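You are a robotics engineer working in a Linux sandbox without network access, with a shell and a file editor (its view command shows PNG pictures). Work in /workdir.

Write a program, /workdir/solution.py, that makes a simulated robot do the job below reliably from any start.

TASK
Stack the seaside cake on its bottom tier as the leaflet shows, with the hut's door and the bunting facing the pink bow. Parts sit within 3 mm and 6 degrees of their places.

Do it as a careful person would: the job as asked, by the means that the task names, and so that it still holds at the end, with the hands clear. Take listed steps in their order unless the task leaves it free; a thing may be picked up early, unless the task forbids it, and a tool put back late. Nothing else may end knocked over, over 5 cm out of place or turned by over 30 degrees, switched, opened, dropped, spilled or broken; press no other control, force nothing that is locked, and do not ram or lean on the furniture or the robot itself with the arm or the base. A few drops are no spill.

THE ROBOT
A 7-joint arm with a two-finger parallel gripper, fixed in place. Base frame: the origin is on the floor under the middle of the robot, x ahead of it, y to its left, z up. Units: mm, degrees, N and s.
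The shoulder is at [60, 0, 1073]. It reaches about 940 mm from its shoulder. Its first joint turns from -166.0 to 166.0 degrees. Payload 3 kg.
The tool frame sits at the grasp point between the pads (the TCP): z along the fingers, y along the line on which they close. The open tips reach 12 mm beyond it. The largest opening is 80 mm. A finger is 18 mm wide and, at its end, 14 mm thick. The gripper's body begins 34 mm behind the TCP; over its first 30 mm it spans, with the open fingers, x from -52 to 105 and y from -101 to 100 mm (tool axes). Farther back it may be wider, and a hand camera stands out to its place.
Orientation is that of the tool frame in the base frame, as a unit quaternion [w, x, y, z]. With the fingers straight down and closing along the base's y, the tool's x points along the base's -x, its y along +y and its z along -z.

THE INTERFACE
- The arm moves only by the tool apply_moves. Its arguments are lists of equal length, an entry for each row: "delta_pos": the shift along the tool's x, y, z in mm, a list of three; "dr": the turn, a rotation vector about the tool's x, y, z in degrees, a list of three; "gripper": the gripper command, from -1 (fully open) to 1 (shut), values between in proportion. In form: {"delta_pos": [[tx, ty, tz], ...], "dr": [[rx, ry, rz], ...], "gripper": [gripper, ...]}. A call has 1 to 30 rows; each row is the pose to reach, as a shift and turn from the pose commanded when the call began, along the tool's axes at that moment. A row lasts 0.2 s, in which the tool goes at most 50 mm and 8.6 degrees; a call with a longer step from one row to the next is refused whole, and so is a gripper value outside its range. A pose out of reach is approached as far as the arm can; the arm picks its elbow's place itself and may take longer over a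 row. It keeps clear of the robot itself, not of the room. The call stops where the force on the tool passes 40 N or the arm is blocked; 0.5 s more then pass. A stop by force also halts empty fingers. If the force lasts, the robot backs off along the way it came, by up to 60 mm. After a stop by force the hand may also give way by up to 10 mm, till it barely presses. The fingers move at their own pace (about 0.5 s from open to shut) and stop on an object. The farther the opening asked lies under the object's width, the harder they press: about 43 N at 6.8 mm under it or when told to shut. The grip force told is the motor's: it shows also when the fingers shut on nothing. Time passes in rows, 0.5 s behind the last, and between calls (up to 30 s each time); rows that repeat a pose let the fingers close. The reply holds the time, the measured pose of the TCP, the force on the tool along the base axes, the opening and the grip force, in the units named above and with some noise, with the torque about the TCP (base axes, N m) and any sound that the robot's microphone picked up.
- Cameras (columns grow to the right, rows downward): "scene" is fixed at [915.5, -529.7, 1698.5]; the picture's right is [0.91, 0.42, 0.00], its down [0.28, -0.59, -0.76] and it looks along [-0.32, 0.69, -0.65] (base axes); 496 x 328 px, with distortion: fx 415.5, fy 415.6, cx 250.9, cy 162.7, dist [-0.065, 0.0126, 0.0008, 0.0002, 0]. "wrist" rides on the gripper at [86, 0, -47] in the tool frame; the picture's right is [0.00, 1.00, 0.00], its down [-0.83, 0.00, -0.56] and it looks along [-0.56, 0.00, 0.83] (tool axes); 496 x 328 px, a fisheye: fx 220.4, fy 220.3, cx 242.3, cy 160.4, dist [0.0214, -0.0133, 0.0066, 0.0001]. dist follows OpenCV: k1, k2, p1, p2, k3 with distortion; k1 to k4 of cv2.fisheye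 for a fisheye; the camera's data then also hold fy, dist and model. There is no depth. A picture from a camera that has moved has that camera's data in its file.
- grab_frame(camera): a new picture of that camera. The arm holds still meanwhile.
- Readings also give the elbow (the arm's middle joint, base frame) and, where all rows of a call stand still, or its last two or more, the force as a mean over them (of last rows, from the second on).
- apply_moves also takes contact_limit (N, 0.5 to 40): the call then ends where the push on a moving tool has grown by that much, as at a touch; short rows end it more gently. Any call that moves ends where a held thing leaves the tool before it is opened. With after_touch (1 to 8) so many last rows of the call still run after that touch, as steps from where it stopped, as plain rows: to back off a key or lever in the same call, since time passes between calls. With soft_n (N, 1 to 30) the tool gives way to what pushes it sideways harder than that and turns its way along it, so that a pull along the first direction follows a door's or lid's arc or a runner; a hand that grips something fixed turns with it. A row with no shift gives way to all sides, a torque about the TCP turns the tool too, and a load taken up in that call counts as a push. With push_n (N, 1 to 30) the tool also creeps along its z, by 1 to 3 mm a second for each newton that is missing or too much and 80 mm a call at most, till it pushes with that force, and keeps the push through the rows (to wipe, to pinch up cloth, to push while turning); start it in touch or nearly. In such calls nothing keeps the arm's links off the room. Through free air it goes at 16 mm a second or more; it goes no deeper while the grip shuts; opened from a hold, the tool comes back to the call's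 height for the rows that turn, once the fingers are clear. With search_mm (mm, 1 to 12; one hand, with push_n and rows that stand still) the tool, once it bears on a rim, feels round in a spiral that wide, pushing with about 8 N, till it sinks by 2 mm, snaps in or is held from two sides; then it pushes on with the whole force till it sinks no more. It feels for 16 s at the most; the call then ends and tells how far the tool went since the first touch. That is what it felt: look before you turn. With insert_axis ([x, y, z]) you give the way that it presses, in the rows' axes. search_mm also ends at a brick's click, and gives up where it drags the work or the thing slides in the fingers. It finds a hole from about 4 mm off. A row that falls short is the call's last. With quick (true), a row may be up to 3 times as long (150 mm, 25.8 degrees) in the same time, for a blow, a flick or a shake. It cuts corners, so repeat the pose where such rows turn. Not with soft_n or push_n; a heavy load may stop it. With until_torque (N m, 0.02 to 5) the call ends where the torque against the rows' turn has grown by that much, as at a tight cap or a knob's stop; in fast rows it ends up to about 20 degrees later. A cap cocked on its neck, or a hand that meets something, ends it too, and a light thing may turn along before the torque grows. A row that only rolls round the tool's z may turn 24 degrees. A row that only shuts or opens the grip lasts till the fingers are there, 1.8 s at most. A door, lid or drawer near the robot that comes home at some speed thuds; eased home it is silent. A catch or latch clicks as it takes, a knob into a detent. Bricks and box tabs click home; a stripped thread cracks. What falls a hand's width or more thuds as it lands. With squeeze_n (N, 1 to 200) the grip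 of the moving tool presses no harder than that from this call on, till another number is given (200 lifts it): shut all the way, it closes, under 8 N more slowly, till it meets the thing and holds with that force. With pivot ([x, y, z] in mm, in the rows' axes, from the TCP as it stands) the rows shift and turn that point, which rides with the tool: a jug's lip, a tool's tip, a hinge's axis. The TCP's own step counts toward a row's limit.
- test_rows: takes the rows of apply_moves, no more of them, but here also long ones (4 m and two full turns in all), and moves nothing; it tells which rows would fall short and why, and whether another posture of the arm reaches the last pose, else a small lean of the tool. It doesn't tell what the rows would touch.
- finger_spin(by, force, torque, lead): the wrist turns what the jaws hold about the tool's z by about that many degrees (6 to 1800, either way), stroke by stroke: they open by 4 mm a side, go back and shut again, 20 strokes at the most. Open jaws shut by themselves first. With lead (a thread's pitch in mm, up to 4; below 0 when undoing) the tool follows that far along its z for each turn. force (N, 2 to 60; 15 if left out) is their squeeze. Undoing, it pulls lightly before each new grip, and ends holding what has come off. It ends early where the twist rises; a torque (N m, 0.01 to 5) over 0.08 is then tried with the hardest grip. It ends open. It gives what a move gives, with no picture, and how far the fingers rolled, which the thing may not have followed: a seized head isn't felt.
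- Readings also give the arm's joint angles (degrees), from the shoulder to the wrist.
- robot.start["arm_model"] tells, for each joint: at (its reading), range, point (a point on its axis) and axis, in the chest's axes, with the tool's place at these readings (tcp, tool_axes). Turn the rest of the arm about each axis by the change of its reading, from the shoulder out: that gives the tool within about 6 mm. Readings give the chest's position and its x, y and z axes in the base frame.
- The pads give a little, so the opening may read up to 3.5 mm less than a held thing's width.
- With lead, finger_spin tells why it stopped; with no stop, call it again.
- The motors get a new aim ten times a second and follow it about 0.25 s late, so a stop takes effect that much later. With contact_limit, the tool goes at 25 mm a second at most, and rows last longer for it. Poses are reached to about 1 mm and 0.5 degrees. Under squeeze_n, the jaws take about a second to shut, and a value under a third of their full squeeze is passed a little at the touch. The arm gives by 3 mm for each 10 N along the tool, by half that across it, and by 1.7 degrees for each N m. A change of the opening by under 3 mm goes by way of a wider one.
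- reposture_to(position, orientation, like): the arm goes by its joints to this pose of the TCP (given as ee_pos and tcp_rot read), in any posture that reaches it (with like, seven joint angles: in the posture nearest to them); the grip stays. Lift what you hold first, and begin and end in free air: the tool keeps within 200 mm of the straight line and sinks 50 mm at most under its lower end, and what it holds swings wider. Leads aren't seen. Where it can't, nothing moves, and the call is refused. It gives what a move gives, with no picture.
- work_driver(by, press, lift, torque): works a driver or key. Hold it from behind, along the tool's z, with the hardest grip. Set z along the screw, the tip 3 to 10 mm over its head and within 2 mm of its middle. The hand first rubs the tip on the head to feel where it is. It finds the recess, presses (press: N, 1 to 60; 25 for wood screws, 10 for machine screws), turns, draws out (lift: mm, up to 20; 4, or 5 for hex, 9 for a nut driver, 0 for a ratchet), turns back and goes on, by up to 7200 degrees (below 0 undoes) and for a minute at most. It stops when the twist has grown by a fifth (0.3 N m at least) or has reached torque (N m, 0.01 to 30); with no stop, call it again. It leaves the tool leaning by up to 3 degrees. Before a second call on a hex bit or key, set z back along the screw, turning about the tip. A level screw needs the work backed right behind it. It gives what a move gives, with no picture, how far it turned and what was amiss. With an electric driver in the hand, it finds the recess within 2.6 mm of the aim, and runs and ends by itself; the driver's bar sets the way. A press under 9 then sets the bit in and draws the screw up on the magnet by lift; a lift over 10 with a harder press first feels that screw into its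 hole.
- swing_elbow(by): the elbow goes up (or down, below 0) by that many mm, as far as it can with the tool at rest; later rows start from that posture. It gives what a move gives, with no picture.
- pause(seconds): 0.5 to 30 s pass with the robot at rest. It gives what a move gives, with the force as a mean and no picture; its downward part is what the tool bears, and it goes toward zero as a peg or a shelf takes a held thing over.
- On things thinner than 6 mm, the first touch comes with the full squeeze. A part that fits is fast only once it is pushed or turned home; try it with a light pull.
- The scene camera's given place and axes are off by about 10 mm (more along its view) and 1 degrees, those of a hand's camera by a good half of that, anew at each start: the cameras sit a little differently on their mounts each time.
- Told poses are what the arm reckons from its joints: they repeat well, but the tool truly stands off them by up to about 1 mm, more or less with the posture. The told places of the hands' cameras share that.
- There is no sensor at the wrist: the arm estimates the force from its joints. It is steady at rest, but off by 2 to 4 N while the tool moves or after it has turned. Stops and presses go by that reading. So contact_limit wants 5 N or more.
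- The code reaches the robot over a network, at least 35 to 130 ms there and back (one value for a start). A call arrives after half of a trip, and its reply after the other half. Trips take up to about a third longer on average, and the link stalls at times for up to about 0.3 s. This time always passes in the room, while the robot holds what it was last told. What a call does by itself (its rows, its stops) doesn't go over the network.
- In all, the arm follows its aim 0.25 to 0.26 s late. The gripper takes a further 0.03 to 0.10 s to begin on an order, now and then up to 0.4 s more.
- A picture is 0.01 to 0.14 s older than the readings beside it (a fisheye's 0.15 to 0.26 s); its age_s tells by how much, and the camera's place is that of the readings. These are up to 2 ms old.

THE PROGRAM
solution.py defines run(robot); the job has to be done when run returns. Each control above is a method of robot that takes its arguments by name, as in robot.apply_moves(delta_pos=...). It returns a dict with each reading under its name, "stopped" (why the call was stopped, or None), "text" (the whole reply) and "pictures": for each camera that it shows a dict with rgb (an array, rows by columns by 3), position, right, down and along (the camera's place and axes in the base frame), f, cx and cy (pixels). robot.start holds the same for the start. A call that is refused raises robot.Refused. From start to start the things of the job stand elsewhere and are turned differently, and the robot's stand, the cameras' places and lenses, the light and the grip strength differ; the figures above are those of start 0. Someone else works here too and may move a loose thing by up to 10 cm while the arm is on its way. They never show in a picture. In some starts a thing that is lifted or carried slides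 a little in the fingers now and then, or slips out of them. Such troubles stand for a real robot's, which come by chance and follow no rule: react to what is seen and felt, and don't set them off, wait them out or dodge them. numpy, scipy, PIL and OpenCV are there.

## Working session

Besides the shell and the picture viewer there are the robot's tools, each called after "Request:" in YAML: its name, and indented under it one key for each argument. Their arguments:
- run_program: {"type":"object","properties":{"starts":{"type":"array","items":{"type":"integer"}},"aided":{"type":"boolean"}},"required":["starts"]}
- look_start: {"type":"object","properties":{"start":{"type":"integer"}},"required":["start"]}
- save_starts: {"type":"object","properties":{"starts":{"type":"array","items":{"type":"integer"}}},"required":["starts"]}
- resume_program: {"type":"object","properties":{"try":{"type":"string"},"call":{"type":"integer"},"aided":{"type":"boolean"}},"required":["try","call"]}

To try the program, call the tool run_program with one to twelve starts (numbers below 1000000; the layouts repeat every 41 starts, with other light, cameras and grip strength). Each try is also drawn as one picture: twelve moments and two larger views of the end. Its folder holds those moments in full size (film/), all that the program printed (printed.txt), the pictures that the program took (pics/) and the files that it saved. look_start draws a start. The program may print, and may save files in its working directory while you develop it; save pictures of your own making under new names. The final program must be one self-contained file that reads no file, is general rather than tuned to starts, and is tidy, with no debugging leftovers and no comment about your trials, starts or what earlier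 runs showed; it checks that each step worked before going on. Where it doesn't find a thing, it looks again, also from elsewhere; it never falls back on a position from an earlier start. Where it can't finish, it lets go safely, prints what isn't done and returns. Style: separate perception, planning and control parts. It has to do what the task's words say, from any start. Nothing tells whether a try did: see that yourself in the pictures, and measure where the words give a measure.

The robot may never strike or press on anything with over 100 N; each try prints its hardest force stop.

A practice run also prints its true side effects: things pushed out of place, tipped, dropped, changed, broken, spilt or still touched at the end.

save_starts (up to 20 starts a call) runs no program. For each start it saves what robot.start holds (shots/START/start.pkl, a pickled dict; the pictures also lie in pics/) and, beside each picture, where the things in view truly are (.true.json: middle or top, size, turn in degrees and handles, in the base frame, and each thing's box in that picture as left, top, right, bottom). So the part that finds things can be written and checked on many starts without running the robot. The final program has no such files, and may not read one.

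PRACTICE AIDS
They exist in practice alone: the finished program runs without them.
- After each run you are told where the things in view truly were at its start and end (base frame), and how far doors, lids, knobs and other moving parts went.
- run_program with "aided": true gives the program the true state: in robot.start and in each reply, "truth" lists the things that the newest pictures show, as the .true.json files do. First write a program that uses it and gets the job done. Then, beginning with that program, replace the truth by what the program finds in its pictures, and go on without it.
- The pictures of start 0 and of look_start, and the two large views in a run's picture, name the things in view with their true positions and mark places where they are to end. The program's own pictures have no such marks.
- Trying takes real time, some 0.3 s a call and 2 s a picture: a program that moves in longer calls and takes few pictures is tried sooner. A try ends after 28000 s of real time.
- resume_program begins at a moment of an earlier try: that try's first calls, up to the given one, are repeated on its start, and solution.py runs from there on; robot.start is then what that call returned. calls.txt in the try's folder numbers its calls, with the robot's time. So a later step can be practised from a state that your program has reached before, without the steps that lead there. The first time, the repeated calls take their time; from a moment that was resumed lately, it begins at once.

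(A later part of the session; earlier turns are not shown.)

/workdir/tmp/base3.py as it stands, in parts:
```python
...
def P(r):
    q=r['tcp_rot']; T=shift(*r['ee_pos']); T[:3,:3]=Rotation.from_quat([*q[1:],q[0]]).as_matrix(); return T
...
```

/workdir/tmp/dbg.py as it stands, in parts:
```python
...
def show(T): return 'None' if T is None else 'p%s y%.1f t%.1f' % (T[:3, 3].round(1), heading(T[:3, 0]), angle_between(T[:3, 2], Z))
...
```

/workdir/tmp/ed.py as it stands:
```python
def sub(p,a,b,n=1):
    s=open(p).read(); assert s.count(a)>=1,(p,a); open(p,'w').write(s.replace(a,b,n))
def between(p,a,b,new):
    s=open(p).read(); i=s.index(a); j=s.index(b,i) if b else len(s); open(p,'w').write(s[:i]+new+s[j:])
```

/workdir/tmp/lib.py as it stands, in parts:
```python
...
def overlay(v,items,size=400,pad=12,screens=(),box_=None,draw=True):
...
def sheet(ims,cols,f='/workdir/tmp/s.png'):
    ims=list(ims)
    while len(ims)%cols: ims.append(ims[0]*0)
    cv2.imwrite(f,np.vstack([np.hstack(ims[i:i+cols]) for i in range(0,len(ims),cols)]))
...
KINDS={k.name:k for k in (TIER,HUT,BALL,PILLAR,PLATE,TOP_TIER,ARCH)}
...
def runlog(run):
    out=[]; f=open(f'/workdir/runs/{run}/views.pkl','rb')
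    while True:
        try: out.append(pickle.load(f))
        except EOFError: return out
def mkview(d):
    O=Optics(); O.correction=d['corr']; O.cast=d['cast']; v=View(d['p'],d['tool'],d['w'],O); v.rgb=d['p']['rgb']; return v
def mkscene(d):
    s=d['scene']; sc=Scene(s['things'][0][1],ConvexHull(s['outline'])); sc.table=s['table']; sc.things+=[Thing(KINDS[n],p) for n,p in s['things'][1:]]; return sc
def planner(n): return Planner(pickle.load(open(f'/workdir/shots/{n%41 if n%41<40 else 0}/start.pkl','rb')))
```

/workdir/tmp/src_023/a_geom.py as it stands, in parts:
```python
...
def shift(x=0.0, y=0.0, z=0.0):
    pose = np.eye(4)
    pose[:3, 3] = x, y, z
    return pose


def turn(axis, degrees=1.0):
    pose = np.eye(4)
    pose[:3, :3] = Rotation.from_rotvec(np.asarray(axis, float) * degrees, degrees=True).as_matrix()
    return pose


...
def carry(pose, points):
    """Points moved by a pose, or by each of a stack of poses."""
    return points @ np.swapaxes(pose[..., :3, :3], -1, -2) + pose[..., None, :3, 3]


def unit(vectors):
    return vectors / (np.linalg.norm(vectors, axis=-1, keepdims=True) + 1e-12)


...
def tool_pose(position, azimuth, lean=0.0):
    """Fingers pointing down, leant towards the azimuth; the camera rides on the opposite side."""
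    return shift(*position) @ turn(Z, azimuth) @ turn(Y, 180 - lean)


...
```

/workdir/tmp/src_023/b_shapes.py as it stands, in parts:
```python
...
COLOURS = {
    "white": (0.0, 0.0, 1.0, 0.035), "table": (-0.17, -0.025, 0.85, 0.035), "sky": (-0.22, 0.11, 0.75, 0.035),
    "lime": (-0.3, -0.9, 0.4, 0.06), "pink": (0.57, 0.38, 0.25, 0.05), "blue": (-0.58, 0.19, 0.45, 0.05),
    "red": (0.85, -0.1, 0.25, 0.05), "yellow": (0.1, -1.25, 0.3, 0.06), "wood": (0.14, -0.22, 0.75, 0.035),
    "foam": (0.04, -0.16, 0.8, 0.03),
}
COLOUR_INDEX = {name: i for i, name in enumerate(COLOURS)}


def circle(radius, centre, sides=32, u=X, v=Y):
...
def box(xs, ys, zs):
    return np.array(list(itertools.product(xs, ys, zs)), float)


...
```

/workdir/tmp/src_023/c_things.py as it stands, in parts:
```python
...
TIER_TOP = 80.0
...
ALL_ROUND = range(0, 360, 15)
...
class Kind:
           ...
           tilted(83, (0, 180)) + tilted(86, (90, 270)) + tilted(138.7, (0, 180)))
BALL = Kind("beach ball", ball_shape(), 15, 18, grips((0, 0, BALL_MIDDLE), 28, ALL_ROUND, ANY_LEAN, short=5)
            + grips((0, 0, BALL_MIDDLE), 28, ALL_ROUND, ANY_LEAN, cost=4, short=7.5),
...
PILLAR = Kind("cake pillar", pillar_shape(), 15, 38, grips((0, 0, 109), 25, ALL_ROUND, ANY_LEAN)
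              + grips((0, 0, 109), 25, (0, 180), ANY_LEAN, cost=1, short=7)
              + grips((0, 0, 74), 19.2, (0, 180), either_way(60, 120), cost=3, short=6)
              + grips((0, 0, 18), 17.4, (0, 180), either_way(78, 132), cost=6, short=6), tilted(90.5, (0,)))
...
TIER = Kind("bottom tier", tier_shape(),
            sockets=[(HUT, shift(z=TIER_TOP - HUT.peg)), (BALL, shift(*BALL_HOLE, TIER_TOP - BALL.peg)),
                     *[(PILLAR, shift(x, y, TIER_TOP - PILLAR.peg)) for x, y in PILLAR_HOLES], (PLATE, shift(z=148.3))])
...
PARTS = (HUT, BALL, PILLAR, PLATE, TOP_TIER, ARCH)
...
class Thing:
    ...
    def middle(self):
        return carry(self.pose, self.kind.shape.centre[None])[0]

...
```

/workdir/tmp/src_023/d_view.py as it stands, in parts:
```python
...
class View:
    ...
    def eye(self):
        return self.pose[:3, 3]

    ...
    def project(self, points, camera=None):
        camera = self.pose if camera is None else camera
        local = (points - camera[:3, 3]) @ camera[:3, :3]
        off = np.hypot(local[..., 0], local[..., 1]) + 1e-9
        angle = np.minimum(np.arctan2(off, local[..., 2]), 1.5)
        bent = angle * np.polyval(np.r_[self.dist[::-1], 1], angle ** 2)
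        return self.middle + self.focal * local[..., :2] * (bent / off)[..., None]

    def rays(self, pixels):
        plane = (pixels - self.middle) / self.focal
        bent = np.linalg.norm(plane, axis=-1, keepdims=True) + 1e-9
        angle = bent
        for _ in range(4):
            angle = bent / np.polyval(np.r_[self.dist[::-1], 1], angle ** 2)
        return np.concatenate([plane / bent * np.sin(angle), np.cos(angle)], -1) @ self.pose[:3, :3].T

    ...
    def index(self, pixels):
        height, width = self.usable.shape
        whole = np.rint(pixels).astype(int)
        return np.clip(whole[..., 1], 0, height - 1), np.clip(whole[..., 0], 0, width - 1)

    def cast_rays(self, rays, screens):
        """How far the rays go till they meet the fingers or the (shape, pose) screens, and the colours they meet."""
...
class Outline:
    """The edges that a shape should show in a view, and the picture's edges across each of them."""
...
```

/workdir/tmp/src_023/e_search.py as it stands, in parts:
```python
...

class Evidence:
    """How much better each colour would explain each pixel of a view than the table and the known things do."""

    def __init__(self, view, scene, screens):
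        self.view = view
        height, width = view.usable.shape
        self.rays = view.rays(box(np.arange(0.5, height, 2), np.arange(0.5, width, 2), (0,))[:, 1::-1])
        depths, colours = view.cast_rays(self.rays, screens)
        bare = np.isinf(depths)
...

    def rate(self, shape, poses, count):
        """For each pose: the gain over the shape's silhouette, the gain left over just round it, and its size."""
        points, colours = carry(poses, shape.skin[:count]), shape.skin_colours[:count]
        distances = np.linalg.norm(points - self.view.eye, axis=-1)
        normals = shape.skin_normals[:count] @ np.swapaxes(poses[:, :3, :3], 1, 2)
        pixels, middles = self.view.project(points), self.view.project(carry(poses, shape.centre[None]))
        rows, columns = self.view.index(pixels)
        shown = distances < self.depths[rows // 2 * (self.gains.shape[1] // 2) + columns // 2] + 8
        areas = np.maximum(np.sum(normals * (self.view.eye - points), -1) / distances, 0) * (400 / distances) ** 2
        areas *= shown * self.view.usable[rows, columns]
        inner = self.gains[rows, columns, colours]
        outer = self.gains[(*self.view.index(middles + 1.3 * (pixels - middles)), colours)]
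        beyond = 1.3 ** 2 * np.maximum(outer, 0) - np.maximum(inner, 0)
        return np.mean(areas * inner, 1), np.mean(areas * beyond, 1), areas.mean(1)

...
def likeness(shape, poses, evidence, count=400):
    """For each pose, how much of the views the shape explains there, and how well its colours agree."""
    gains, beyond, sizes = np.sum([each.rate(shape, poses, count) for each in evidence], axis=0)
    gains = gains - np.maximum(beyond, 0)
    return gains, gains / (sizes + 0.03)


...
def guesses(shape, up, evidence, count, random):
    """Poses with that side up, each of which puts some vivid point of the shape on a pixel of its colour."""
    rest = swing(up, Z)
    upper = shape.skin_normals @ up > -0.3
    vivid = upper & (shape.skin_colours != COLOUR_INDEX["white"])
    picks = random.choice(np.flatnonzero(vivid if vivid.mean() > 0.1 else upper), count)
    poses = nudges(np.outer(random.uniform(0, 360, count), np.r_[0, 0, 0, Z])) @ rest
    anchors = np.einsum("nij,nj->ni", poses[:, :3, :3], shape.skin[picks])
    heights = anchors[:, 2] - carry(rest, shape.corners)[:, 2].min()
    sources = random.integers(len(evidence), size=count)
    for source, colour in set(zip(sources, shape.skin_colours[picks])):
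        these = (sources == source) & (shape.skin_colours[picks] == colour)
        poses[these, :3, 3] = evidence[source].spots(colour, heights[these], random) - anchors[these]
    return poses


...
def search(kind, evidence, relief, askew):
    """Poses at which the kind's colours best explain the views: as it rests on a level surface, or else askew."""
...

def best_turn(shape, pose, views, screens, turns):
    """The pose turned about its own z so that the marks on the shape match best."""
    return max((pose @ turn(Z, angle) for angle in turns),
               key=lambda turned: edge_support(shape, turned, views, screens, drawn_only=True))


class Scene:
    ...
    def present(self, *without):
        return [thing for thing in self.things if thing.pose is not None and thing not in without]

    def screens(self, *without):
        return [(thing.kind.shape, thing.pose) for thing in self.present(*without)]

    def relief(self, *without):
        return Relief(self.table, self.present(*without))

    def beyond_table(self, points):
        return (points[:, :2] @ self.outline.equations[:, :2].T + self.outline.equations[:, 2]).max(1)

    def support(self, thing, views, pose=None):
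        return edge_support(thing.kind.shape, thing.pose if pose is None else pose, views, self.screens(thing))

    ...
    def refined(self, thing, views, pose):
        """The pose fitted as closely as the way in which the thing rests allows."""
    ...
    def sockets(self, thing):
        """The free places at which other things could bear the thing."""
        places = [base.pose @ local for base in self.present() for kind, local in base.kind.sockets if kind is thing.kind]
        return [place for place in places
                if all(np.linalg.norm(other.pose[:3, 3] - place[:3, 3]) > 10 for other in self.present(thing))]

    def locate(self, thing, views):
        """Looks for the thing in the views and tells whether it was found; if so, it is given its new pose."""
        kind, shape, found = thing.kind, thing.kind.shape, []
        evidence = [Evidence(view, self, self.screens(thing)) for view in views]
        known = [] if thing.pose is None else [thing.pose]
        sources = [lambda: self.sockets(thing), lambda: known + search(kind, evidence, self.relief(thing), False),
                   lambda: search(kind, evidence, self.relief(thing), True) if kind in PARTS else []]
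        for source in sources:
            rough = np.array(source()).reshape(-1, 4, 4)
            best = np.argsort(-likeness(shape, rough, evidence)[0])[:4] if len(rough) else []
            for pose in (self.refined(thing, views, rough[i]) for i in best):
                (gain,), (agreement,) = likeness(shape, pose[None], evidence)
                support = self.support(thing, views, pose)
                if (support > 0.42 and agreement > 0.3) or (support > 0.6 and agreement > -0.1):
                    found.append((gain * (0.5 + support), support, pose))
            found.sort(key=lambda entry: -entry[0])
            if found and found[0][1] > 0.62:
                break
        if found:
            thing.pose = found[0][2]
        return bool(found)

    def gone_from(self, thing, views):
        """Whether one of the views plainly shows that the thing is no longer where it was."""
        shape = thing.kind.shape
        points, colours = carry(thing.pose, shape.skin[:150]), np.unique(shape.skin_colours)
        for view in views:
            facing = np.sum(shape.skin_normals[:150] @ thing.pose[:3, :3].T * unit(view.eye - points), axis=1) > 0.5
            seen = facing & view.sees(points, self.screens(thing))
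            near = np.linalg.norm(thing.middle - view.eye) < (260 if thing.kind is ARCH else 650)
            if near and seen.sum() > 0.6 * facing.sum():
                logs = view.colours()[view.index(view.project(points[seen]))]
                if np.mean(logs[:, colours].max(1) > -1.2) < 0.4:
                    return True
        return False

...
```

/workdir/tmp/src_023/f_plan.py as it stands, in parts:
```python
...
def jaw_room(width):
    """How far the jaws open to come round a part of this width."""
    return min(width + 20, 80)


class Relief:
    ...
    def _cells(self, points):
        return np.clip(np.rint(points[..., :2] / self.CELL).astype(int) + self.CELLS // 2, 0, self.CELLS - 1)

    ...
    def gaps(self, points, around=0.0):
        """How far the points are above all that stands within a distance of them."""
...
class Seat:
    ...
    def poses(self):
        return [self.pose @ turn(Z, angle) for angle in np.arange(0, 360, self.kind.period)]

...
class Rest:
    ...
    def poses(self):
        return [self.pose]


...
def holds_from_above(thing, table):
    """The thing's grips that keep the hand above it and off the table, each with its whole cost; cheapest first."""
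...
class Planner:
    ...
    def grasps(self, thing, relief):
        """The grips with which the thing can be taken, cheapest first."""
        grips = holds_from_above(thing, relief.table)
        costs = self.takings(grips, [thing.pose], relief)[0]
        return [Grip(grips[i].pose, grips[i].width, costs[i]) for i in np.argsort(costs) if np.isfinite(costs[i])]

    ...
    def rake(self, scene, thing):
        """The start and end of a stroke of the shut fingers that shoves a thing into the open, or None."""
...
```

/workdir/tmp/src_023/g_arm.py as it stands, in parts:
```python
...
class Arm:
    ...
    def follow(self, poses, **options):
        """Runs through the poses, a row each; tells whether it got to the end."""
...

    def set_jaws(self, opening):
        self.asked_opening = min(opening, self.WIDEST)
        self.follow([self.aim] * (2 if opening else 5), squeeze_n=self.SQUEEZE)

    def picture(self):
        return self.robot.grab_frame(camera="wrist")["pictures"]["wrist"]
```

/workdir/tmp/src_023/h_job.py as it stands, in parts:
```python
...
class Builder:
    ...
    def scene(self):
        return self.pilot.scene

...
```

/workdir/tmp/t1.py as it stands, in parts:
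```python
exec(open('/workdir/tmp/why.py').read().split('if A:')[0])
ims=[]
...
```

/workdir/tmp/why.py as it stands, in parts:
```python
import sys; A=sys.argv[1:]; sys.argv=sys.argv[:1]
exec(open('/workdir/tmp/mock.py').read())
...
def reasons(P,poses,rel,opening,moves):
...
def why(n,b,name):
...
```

View /workdir/tmp/s.png

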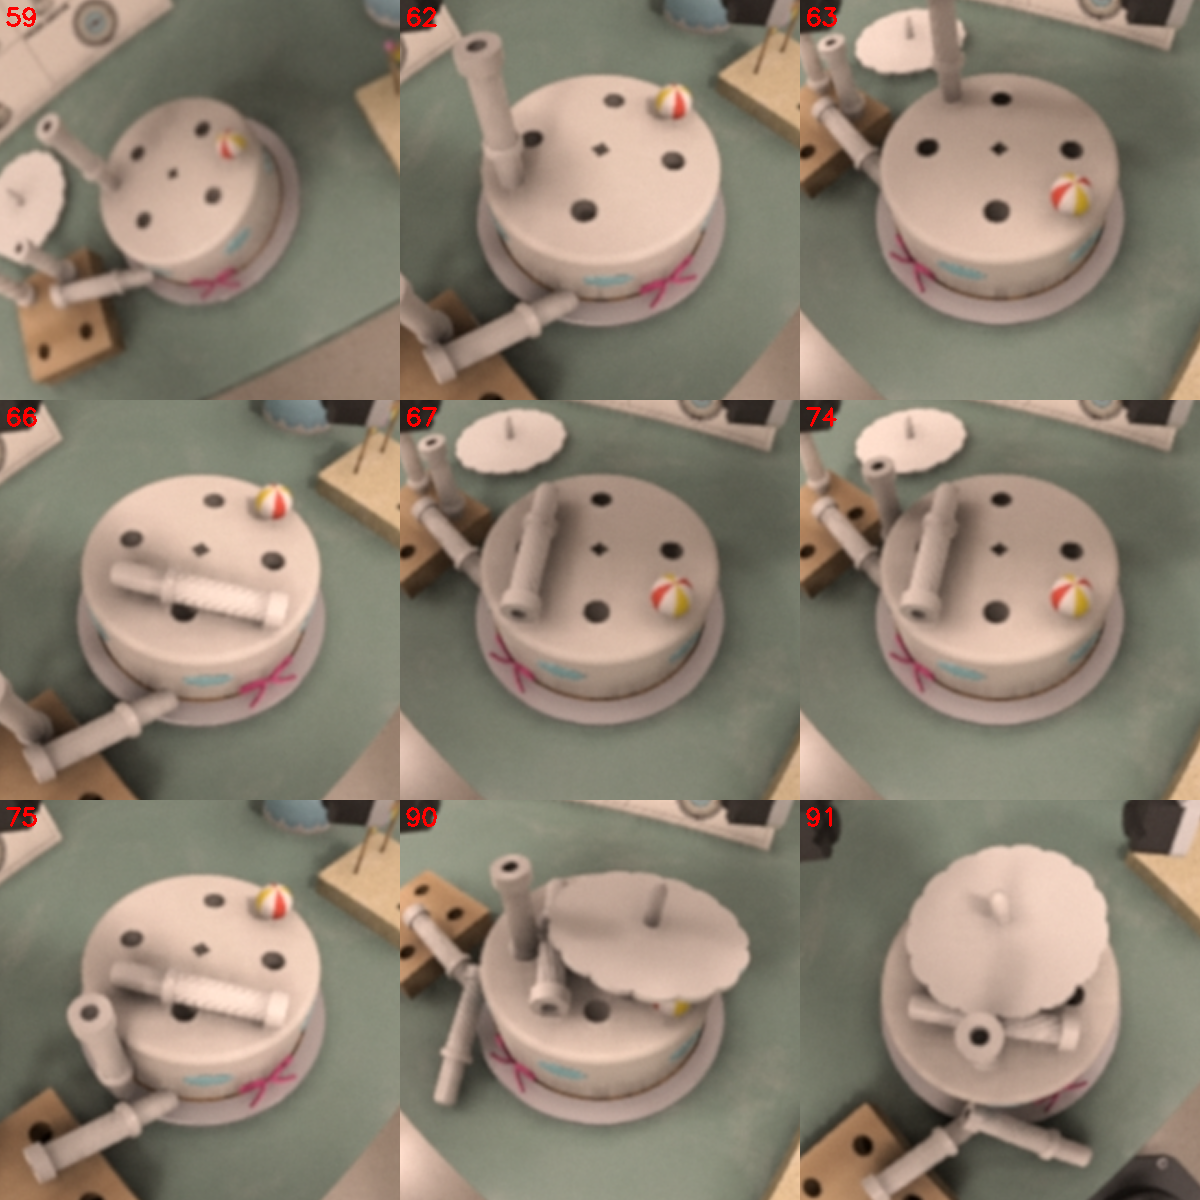

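```bash
cd /workdir; cat > tmp/e1.py <<'E'
exec(open('/workdir/tmp/ed.py').read())
p='/workdir/src/e_search.py'
between(p,'class Evidence:','    def rate(self, shape','''def strange_edges(view, screens):
    """The parts of a picture that are rich in edges which the known things don't account for."""
    grey = np.log(cv2.GaussianBlur(view.tones[..., 0], (0, 0), 0.8) + 6)
    steep = cv2.magnitude(cv2.Sobel(grey, -1, 1, 0), cv2.Sobel(grey, -1, 0, 1)) > 0.2
    known = np.zeros(grey.shape, np.uint8)
    for shape, pose in screens:
        known[view.index(Outline(shape, pose, view, screens, 1).pixels)] = 1
    strange = steep & (cv2.dilate(known, np.ones((7, 7))) == 0)
    return cv2.morphologyEx(strange.astype(np.float32), cv2.MORPH_CLOSE, np.ones((13, 13)))


class Evidence:
    """How much better each colour would explain each pixel of a view than the table and the known things do.

    On the white cake, where colour tells nothing, strange edges count as a sign of something white.
    """

    def __init__(self, view, scene, screens):
        self.view = view
        height, width = view.usable.shape
        self.rays = view.rays(box(np.arange(0.5, height, 2), np.arange(0.5, width, 2), (0,))[:, 1::-1])
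        depths, colours = view.cast_rays(self.rays, screens)
        bare = np.isinf(depths)
        self.depths = np.where(bare, (scene.table - view.eye[2]) / np.minimum(self.rays[:, 2], -0.01), depths)
        met = view.eye + self.rays * self.depths[:, None]
        colours[bare & (scene.beyond_table(met) < -5)] = COLOUR_INDEX["table"]
        cake = (colours == WHITE) & (met[:, 2] > scene.table + TIER_TOP - 3) \\
            & (np.linalg.norm((met - scene.tier.middle)[:, :2], axis=1) < 95)
        colours, trust, cake = (np.kron(a.reshape(height // 2, -1), np.ones((2, 2), a.dtype))
                                for a in (colours, np.where(bare, 1, 0.6), cake))
        logs = view.colours()
        pale = logs[..., [COLOUR_INDEX[name] for name in ("white", "table", "foam", "wood")]].max(-1)
        known = np.where(colours < 0, pale, np.take_along_axis(logs, colours[..., None], -1)[..., 0])
        gains = (logs - known[..., None]) * view.usable[..., None]
        self.gains = np.where(gains > 0, gains * trust[..., None], gains * (colours >= 0)[..., None])
        if cake.any():
            self.gains[..., WHITE] += cake * (logs[..., WHITE] > -1) * (2.2 * strange_edges(view, screens) - 0.4)

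''')
sub(p,'shape.skin_colours != COLOUR_INDEX["white"]','shape.skin_colours != WHITE')
sub('/workdir/src/b_shapes.py','COLOUR_INDEX = {name: i for i, name in enumerate(COLOURS)}\n','COLOUR_INDEX = {name: i for i, name in enumerate(COLOURS)}\nWHITE = COLOUR_INDEX["white"]\n')
E
python3 tmp/e1.py
cat >> tmp/lib.py <<'E'
KINDS.update({'junk '+k.name:Kind('junk '+k.name,k.shape) for k in PARTS})
E
cat > tmp/v2.py <<'E'
exec(open('/workdir/tmp/lib.py').read())
ims=[]
for run,pairs in (('023_start41',[(66,67),(74,75)]),('023_start135',[(51,),(55,56),(73,74),(77,78,79)])):
  L=runlog(run)
  for ii in pairs:
    d=L[ii[0]]; vs=[mkview(L[i]) for i in ii]; sc=mkscene(d)
    tr=[t for t in d['truth'] if t['name']=='cake pillar']
    # put the scene's pillars right, except the one lying on the tier
    sc.things=[t for t in sc.things if not (t.kind.name.endswith('pillar') and (t.pose is None or min(np.linalg.norm(t.middle-x['centre']) for x in tr)>8))]
    th=Thing(PILLAR); sc.things.append(th); t0=time.time()
    ok=sc.locate(th,vs); print(run,ii,ok,ok and (th.middle.round(1),round(th.tilt),round(sc.support(th,vs),2)),'%.1fs'%(time.time()-t0),[(t['centre'],t['tilt']) for t in tr if t['centre'][2]>825])
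    for v in vs[:2]:
        e=Evidence(v,sc,sc.screens(th)); g=e.gains[...,WHITE]; rgb=v.rgb
        v.rgb=np.clip(rgb+np.stack([0*g,60*g,0*g],-1),0,255).astype(np.uint8)
        c=v.project(sc.tier.pose[:3,3]+80*Z); ims.append(overlay(v,[(PILLAR.shape,th.pose)] if ok else [(TIER.shape,sc.tier.pose)],300,box_=[*(c-80),*(c+80)],draw=ok))
sheet(ims,4)
E
OMP_NUM_THREADS=1 python3 tmp/v2.py
```

```text
023_start41 (66, 67) True (array([416.3, 381. , 833.8]), 91, np.float64(0.59)) 4.5s [([417.0, 381.0, 833.0], 91)]
023_start41 (74, 75) False False 4.9s [([417.0, 381.0, 833.0], 91)]
023_start135 (51,) True (array([417.7, 556.1, 840.1]), 1, np.float64(0.49)) 2.0s [([406.0, 510.0, 877.0], 0), ([374.0, 605.0, 839.0], 0)]
023_start135 (55, 56) True (array([405.5, 508.4, 877.6]), 1, np.float64(0.62)) 3.1s [([406.0, 510.0, 877.0], 0), ([374.0, 605.0, 839.0], 0), ([336.0, 538.0, 830.0], 88)]
023_start135 (73, 74) False False 5.5s [([364.0, 525.0, 833.0], 90), ([379.0, 607.0, 839.0], 0), ([333.0, 518.0, 833.0], 90)]
023_start135 (77, 78, 79) False False 6.8s [([364.0, 525.0, 833.0], 90), ([379.0, 607.0, 839.0], 0), ([333.0, 518.0, 833.0], 90)]
```

View /workdir/tmp/s.png

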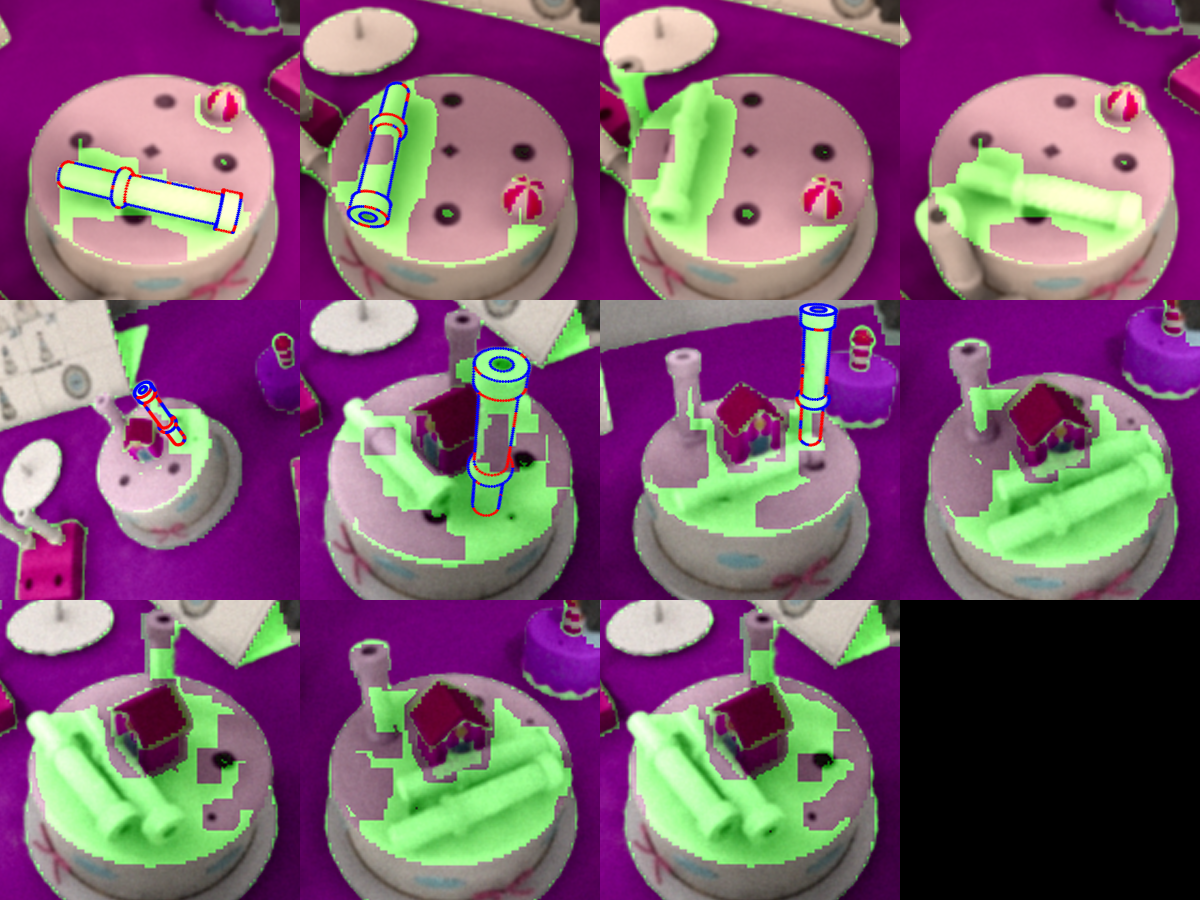

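```bash
cd /workdir; cp tmp/src_023/e_search.py tmp/src_023/b_shapes.py src/; cat > tmp/e1.py <<'E'
exec(open('/workdir/tmp/ed.py').read())
p='/workdir/src/e_search.py'
sub(p,'def best_turn(','''def pillars_on_icing(tier, views, relief):
    """Poses of a pillar lying on the white tier, where colour tells nothing: both its sides run along edges."""
    ticks, heights = np.arange(-84, 85, 3), np.linspace(4, 112, 19)
    radii = np.interp(heights, (36, 40, 47, 103, 105), (8.7, 13, 9.6, 9.6, 12.5))[:, None]
    middles = carry(tier, box(ticks, ticks, (TIER_TOP + 13,)))
    middles = middles[np.abs(relief.gaps(middles) - 13) < 3]
    greys = [np.log(cv2.GaussianBlur(view.tones[..., 0], (0, 0), 0.8) + 6) for view in views]
    slopes = [(cv2.Sobel(grey, -1, 1, 0) + 1j * cv2.Sobel(grey, -1, 0, 1)) * view.usable for grey, view in zip(greys, views)]
    found = []
    for angle in range(0, 360, 4):
        pose = turn(Z, angle) @ turn(Y, 90) @ shift(z=-PILLAR.shape.centre[2])
        axis, scores = middles[:, None] + carry(pose, heights[:, None] * Z), 0
        for view, slope in zip(views, slopes):
            aside = unit(np.cross(middles - view.eye, pose[:3, 2]))[:, None]
            for side in (-1, 1):
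                pixels = view.project(axis + side * radii * aside)
                edges = slope[view.index(pixels)] / (unit(pixels[:, -1:] - pixels[:, :1]) @ (1, 1j))[:, [0]]
                across = np.maximum(np.abs(edges.imag) - np.abs(edges.real), 0)
                scores += np.sqrt(np.mean(across ** 2 / (across ** 2 + 0.06), axis=1))
        scores = scores * (relief.gaps(axis, 4).min(1) > 0)
        found.append((scores.max(), shift(*middles[scores.argmax()]) @ pose))
    return [pose for _, pose in sorted(found, key=lambda pair: -pair[0])[:8]]


def best_turn(''')
E
python3 tmp/e1.py
cat > tmp/v2.py <<'E'
exec(open('/workdir/tmp/lib.py').read())
ims=[]
for run,pairs in (('023_start41',[(54,55),(66,67),(74,75)]),('023_start135',[(28,29),(40,41),(55,56),(73,74),(77,78,79)])):
  L=runlog(run)
  for ii in pairs:
    d=L[ii[0]]; vs=[mkview(L[i]) for i in ii]; sc=mkscene(d)
    tr=[t for t in d['truth'] if t['name']=='cake pillar']
    sc.things=[t for t in sc.things if not (t.kind.name.endswith('pillar') and (t.pose is None or min(np.linalg.norm(t.middle-x['centre']) for x in tr)>8))]
    th=Thing(PILLAR); sc.things.append(th); t0=time.time()
    ps=pillars_on_icing(sc.tier.pose,vs,sc.relief(th)); t1=time.time()-t0
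    ev=[Evidence(v,sc,sc.screens(th)) for v in vs]
    rs=[sc.refined(th,vs,p) for p in ps]; su=[sc.support(th,vs,p) for p in rs]; th.pose=rs[int(np.argmax(su))]
    print(run,ii,th.middle.round(1),round(th.tilt),np.round(su,2),np.round(likeness(PILLAR.shape,th.pose[None],ev),2).ravel(),'%.1fs'%t1,[(t['centre'],t['tilt']) for t in tr if t['centre'][2]>825 and t['tilt']>5])
    for v in vs[:2]:
        c=v.project(sc.tier.pose[:3,3]+80*Z); ims.append(overlay(v,[(PILLAR.shape,th.pose)],280,box_=[*(c-80),*(c+80)]))
sheet(ims,4)
E
OMP_NUM_THREADS=1 python3 tmp/v2.py
```

```text
023_start41 (54, 55) [419.6 444.6 834.9] 80 [0.23 0.16 0.2  0.19 0.18 0.15 0.19 0.18] [-0.46 -0.47] 2.6s []
023_start41 (66, 67) [416.3 381.1 833.6] 91 [0.6  0.6  0.34 0.35 0.3  0.35 0.6  0.6 ] [-0.01 -0.01] 2.8s [([417.0, 381.0, 833.0], 91)]
023_start41 (74, 75) [416.2 381.  833.9] 91 [0.61 0.61 0.35 0.33 0.61 0.35 0.32 0.61] [0. 0.] 2.9s [([417.0, 381.0, 833.0], 91)]
023_start135 (28, 29) [283.6 583.8 829.1] 89 [0.2  0.23 0.15 0.25 0.2  0.17 0.13 0.15] [-1.07 -1.17] 2.7s []
023_start135 (40, 41) [283.7 577.6 831.7] 83 [0.2  0.19 0.18 0.25 0.18 0.17 0.27 0.17] [-0.94 -0.97] 2.8s []
023_start135 (55, 56) [336.1 536.6 831.5] 88 [0.56 0.56 0.38 0.56 0.34 0.37 0.36 0.3 ] [0.06 0.06] 2.6s [([336.0, 538.0, 830.0], 88)]
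023_start135 (73, 74) [333.5 517.8 833. ] 91 [0.66 0.65 0.38 0.57 0.36 0.37 0.35 0.57] [0.06 0.05] 3.8s [([364.0, 525.0, 833.0], 90), ([333.0, 518.0, 833.0], 90)]
023_start135 (77, 78, 79) [333.5 517.5 833.4] 91 [0.64 0.41 0.64 0.56 0.33 0.32 0.35 0.56] [0.07 0.05] 4.4s [([364.0, 525.0, 833.0], 90), ([333.0, 518.0, 833.0], 90)]
```

View /workdir/tmp/s.png

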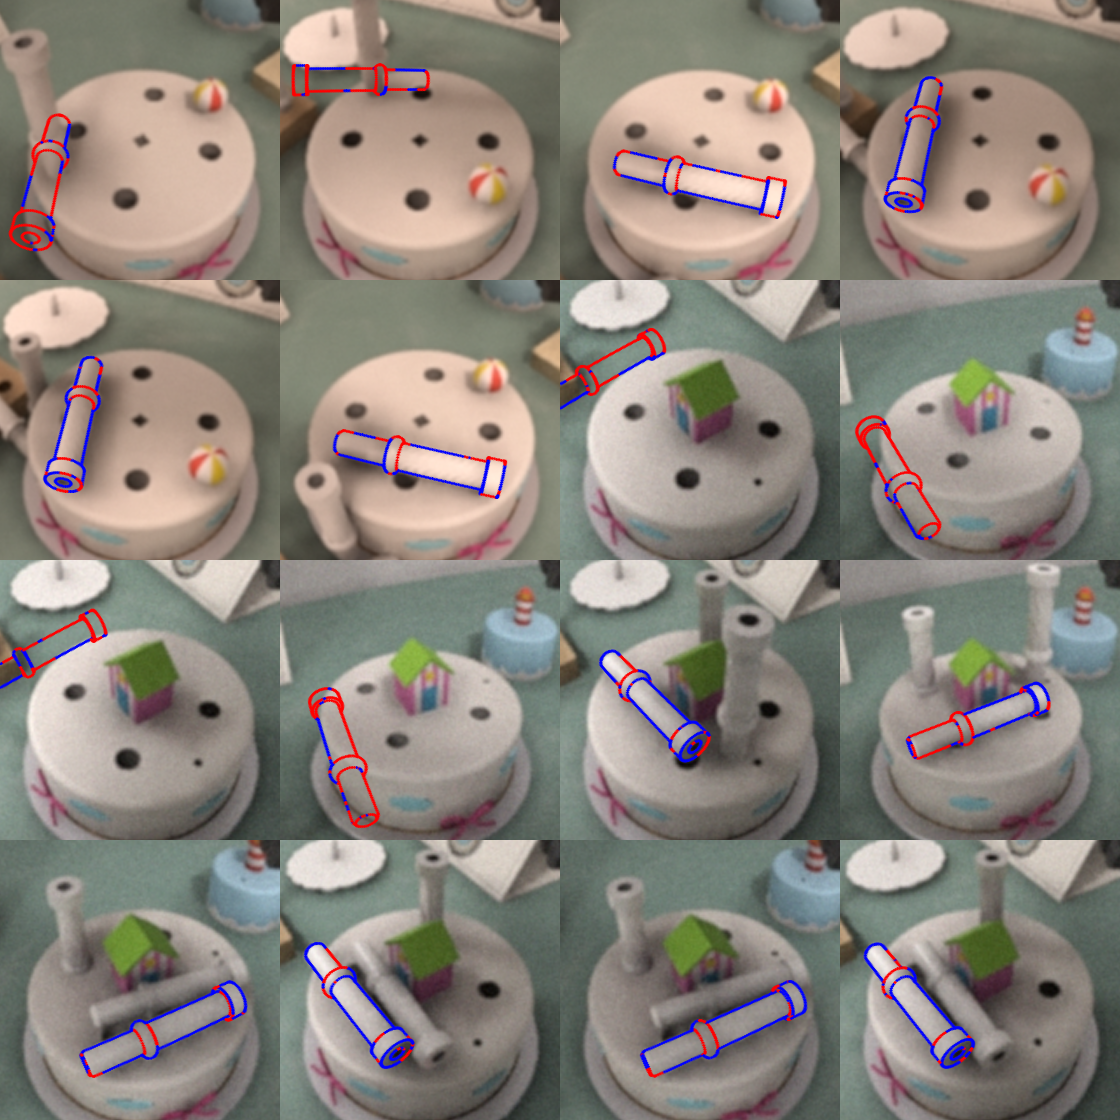

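```bash
cd /workdir; cat > tmp/e1.py <<'E'
exec(open('/workdir/tmp/ed.py').read())
p='/workdir/src/e_search.py'
sub(p,'key=lambda pair: -pair[0])[:8]]','key=lambda pair: -pair[0])[:4]]')
between(p,'    def locate(self, thing, views):','    def gone_from','''    def _candidates(self, thing, views, evidence):
        """Batches of rough poses for the thing, from the likeliest sort of place to the oddest."""
        def best(poses):
            return [poses[i] for i in np.argsort(-likeness(kind.shape, np.array(poses), evidence)[0])[:4]] if poses else []

        kind, relief = thing.kind, self.relief(thing)
        yield best(self.sockets(thing))
        yield best(search(kind, evidence, relief, askew=False)) + ([] if thing.pose is None else [thing.pose])
        if kind is PILLAR:
            yield pillars_on_icing(self.tier.pose, views, relief)
        if kind in PARTS:
            yield best(search(kind, evidence, relief, askew=True))

    def locate(self, thing, views):
        """Looks for the thing in the views and tells whether it was found; if so, it is given its new pose."""
        evidence, found = [Evidence(view, self, self.screens(thing)) for view in views], []
        for batch in self._candidates(thing, views, evidence):
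            for pose in (self.refined(thing, views, rough) for rough in batch):
                (gain,), (agreement,) = likeness(thing.kind.shape, pose[None], evidence)
                support = self.support(thing, views, pose)
                if support > (0.42 if agreement > 0.3 else 0.52) and agreement > -0.1:
                    found.append((max(gain, 0.01) * (0.5 + support), support, pose))
            found.sort(key=lambda entry: -entry[0])
            if found and found[0][1] > 0.62:
                break
        if found:
            thing.pose = found[0][2]
        return bool(found)

''')
p='/workdir/src/g_arm.py'
between(p,'    def set_jaws','    def picture','''    def set_jaws(self, opening):
        """Opens or shuts the fingers and waits till they are there, or at rest on something."""
        self.asked_opening = min(opening, self.WIDEST)
        for rows in (2 if opening else 5, 3, 5, 5, 5):
            before = self.opening
            self.follow([self.aim] * rows, squeeze_n=self.SQUEEZE)
            if abs(self.opening - self.asked_opening) < 1.5 or abs(self.opening - before) < 0.7:
                break

''')
E
python3 tmp/e1.py
cat > tmp/v3.py <<'E'
import sys; sys.argv=sys.argv[:1]
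exec(open('/workdir/tmp/why.py').read().replace('A=sys.argv[1:]; ','').split('\nif A:')[0])
ims=[]; V=True
for run,i,name in (('023_start135',32,'beach ball'),('023_start135',113,'cake pillar'),('023_start41',66,'cake pillar')):
    d=runlog(run)[i]; sc=mkscene(d); P=planner(int(run.split('start')[1]))
    th=max((t for t in sc.present() if t.kind.name==name),key=lambda t:t.tilt); rel=sc.relief(th)
    print([(t.kind.name,t.middle.round().tolist()) for t in sc.present()],show(th.pose))
    gs=holds_from_above(th,sc.table); tools=np.array([th.pose@g.pose for g in gs]); rs=[]
    for w in {g.width for g in gs}:
        k=[k for k,g in enumerate(gs) if g.width==w][:300]; rs+=reasons(P,tools[k],rel,jaw_room(w),[(np.eye(4),shift(z=-70)),(shift(z=45),np.eye(4))])
    print(len(gs),Counter(r.split('[')[0] for r in rs).most_common(8))
    r=sc.relief(); c=r._cells(th.middle); h=r.heights[c[0]-110:c[0]+110,c[1]-110:c[1]+110]
    ims.append(cv2.resize(cv2.applyColorMap(np.clip((h-sc.table)*1.6,0,255).astype(np.uint8),cv2.COLORMAP_TURBO)[::-1,::-1].copy(),(440,440),interpolation=0))
sheet(ims,3)
E
OMP_NUM_THREADS=1 python3 tmp/v3.py
```

```text
[('bottom tier', [375.0, 551.0, 780.0]), ('top tier', [604.0, 489.0, 796.0]), ('foam block', [491.0, 300.0, 752.0]), ('pillar block', [142.0, 628.0, 755.0]), ('cake pillar', [142.0, 583.0, 802.0]), ('cake pillar', [96.0, 629.0, 802.0]), ('cake pillar', [186.0, 628.0, 802.0]), ('cake pillar', [141.0, 674.0, 802.0]), ('separator plate', [209.0, 813.0, 764.0]), ('leaflet', [365.0, 971.0, 873.0]), ('bunting arch', [517.0, 326.0, 799.0]), ('beach hut', [375.0, 551.0, 839.0]), ('beach ball', [554.0, 379.0, 754.0])] p [538.01 395.04 755.07] yaw 38.43 tilt 93.99
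280 [('finger+hand', 248), ('reach0', 32)]
[('bottom tier', [379.0, 552.0, 780.0]), ('top tier', [604.0, 489.0, 796.0]), ('foam block', [491.0, 300.0, 752.0]), ('pillar block', [142.0, 628.0, 755.0]), ('cake pillar', [374.0, 604.0, 840.0]), ('cake pillar', [468.0, 427.0, 753.0]), ('separator plate', [209.0, 813.0, 764.0]), ('leaflet', [365.0, 971.0, 873.0]), ('bunting arch', [517.0, 326.0, 799.0]), ('beach hut', [375.0, 551.0, 839.0]), ('junk beach ball', [554.0, 379.0, 753.0])] p [524.65 418.47 753.77] yaw 166.82 tilt 91.08
90 [('finger+hand', 76), ('reach0', 14)]
[('bottom tier', [463.0, 381.0, 781.0]), ('top tier', [794.0, 255.0, 797.0]), ('foam block', [632.0, 160.0, 753.0]), ('pillar block', [283.0, 488.0, 756.0]), ('cake pillar', [336.0, 439.0, 777.0]), ('cake pillar', [328.0, 488.0, 803.0]), ('cake pillar', [282.0, 533.0, 803.0]), ('separator plate', [376.0, 640.0, 764.0]), ('leaflet', [584.0, 767.0, 877.0]), ('bunting arch', [658.0, 185.0, 800.0]), ('beach ball', [503.0, 326.0, 825.0])] p [371.76 396.86 759.01] yaw -46.36 tilt 72.37
229 [('finger+hand', 172), ('reach0', 57)]
```

View /workdir/tmp/s.png

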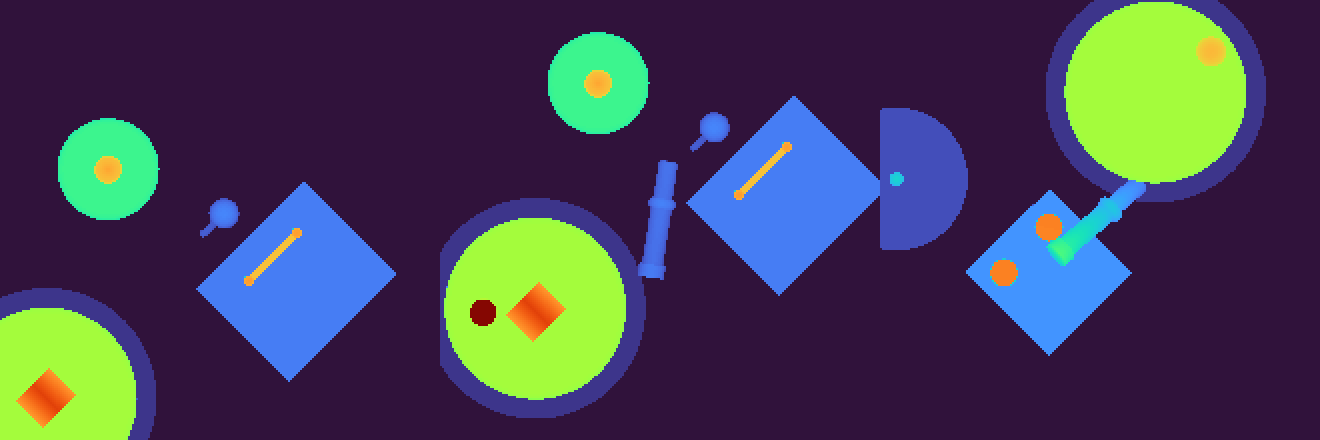

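```bash
cd /workdir; cat > tmp/v3.py <<'E'
import sys; sys.argv=sys.argv[:1]
exec(open('/workdir/tmp/why.py').read().replace('A=sys.argv[1:]; ','').split('\nif A:')[0])
ims=[]; V=False
for run,i,name in (('023_start135',32,'beach ball'),('023_start135',113,'cake pillar'),('023_start41',66,'cake pillar')):
    d=runlog(run)[i]; scene=sc=mkscene(d); self=P=planner(int(run.split('start')[1]))
    sc.things=[t for t in sc.things if not t.kind.name.startswith('junk')]
    thing=th=max((t for t in sc.present() if t.kind.name==name),key=lambda t:t.tilt); rel=sc.relief(th)
    print(name,'grasps',len(P.grasps(th,rel)),'rake',P.rake(sc,th) is not None)
    others, everything = scene.relief(thing), scene.relief()
    points, strokes = carry(thing.pose, thing.kind.shape.skin), []
    floor = points[:, 2].min()
    for angle, length, height in itertools.product(ALL_ROUND, (45,), (4, 30, 68)):
        way, across = turn(Z, angle)[:3, :2].T
        met = points[(np.abs((points - thing.middle) @ across) < 14) & (points[:, 2] > floor + height)]
        passed = np.linspace(points, points + length * way, 8)
        free = others.gaps(passed[1:]).min() > min(others.gaps(points).min(), 0) - 3
        if len(met)>3 and free:
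            behind = thing.middle + way * (((met - thing.middle) @ way).min() - 22); behind=np.r_[behind[:2], floor + height + 12]
            tools = np.array([tool_pose(behind + abs(lean) / 12 * Z, azimuth, lean) for azimuth in ALL_ROUND for lean in (0, -20, 20, -40, 40)])
            print('  ',angle,height,round(floor-sc.table,1),Counter(reasons(P,tools,everything,0,[(shift(z=45),np.eye(4))])).most_common(5))
E
OMP_NUM_THREADS=1 python3 tmp/v3.py
```

```text
beach ball grasps 0 rake False
   0 4 -1.0 [('finger+hand@0', 82), ('reach0', 38)]
   15 4 -1.0 [('finger+hand@0', 84), ('reach0', 36)]
   30 4 -1.0 [('finger+hand@0', 86), ('reach0', 34)]
   45 4 -1.0 [('finger+hand@0', 85), ('reach0', 35)]
   60 4 -1.0 [('finger+hand@0', 83), ('reach0', 37)]
   75 4 -1.0 [('finger+hand@0', 83), ('reach0', 37)]
   90 4 -1.0 [('finger+hand@0', 84), ('reach0', 36)]
   105 4 -1.0 [('finger+hand@0', 83), ('reach0', 35), ('finger@0', 2)]
   120 4 -1.0 [('finger+hand@0', 69), ('reach0', 32), ('hand@0', 15), ('finger@0', 2), ('ok', 2)]
   135 4 -1.0 [('hand@0', 53), ('reach0', 32), ('finger+hand@0', 30), ('ok', 5)]
   150 4 -1.0 [('hand@0', 57), ('reach0', 32), ('finger+hand@0', 27), ('ok', 3), ('finger@0', 1)]
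   300 4 -1.0 [('hand@0', 70), ('reach0', 32), ('finger+hand@0', 18)]
   315 4 -1.0 [('hand@0', 65), ('reach0', 33), ('finger+hand@0', 21), ('ok', 1)]
   330 4 -1.0 [('finger+hand@0', 56), ('reach0', 37), ('hand@0', 26), ('ok', 1)]
   345 4 -1.0 [('finger+hand@0', 81), ('reach0', 38), ('finger@0', 1)]
cake pillar grasps 0 rake False
   0 4 -0.8 [('finger+hand@0', 71), ('reach0', 41), ('hand@0', 5), ('finger@0', 3)]
   15 4 -0.8 [('hand@0', 72), ('reach0', 41), ('finger+hand@0', 4), ('ok', 3)]
   30 4 -0.8 [('hand@0', 50), ('reach0', 37), ('finger+hand@0', 29), ('ok', 4)]
   345 4 -0.8 [('finger+hand@0', 76), ('reach0', 42), ('finger@0', 2)]
cake pillar grasps 0 rake False
   135 4 10.9 [('finger+hand@0', 79), ('reach0', 41)]
   135 30 10.9 [('finger+hand@0', 67), ('reach0', 41), ('finger@0', 12)]
   150 4 10.9 [('finger+hand@0', 80), ('reach0', 40)]
   150 30 10.9 [('finger+hand@0', 68), ('reach0', 40), ('finger@0', 12)]
   165 4 10.9 [('finger+hand@0', 78), ('reach0', 42)]
   165 30 10.9 [('finger+hand@0', 72), ('reach0', 38), ('finger@0', 10)]
   180 4 10.9 [('finger+hand@0', 79), ('reach0', 41)]
   180 30 10.9 [('finger+hand@0', 78), ('reach0', 37), ('finger@0', 5)]
   195 4 10.9 [('finger+hand@0', 77), ('reach0', 38), ('hand@0', 5)]
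   195 30 10.9 [('finger+hand@0', 63), ('reach0', 37), ('hand@0', 18), ('finger@0', 2)]
   210 4 10.9 [('finger+hand@0', 65), ('reach0', 37), ('hand@0', 18)]
   210 30 10.9 [('finger+hand@0', 46), ('hand@0', 38), ('reach0', 36)]
   225 4 10.9 [('finger+hand@0', 83), ('reach0', 37)]
   225 30 10.9 [('finger+hand@0', 50), ('reach0', 36), ('hand@0', 34)]
   240 4 10.9 [('finger+hand@0', 83), ('reach0', 37)]
   240 30 10.9 [('finger+hand@0', 73), ('reach0', 36), ('hand@0', 11)]
   255 4 10.9 [('finger+hand@0', 83), ('reach0', 37)]
   255 30 10.9 [('finger+hand@0', 84), ('reach0', 36)]
```

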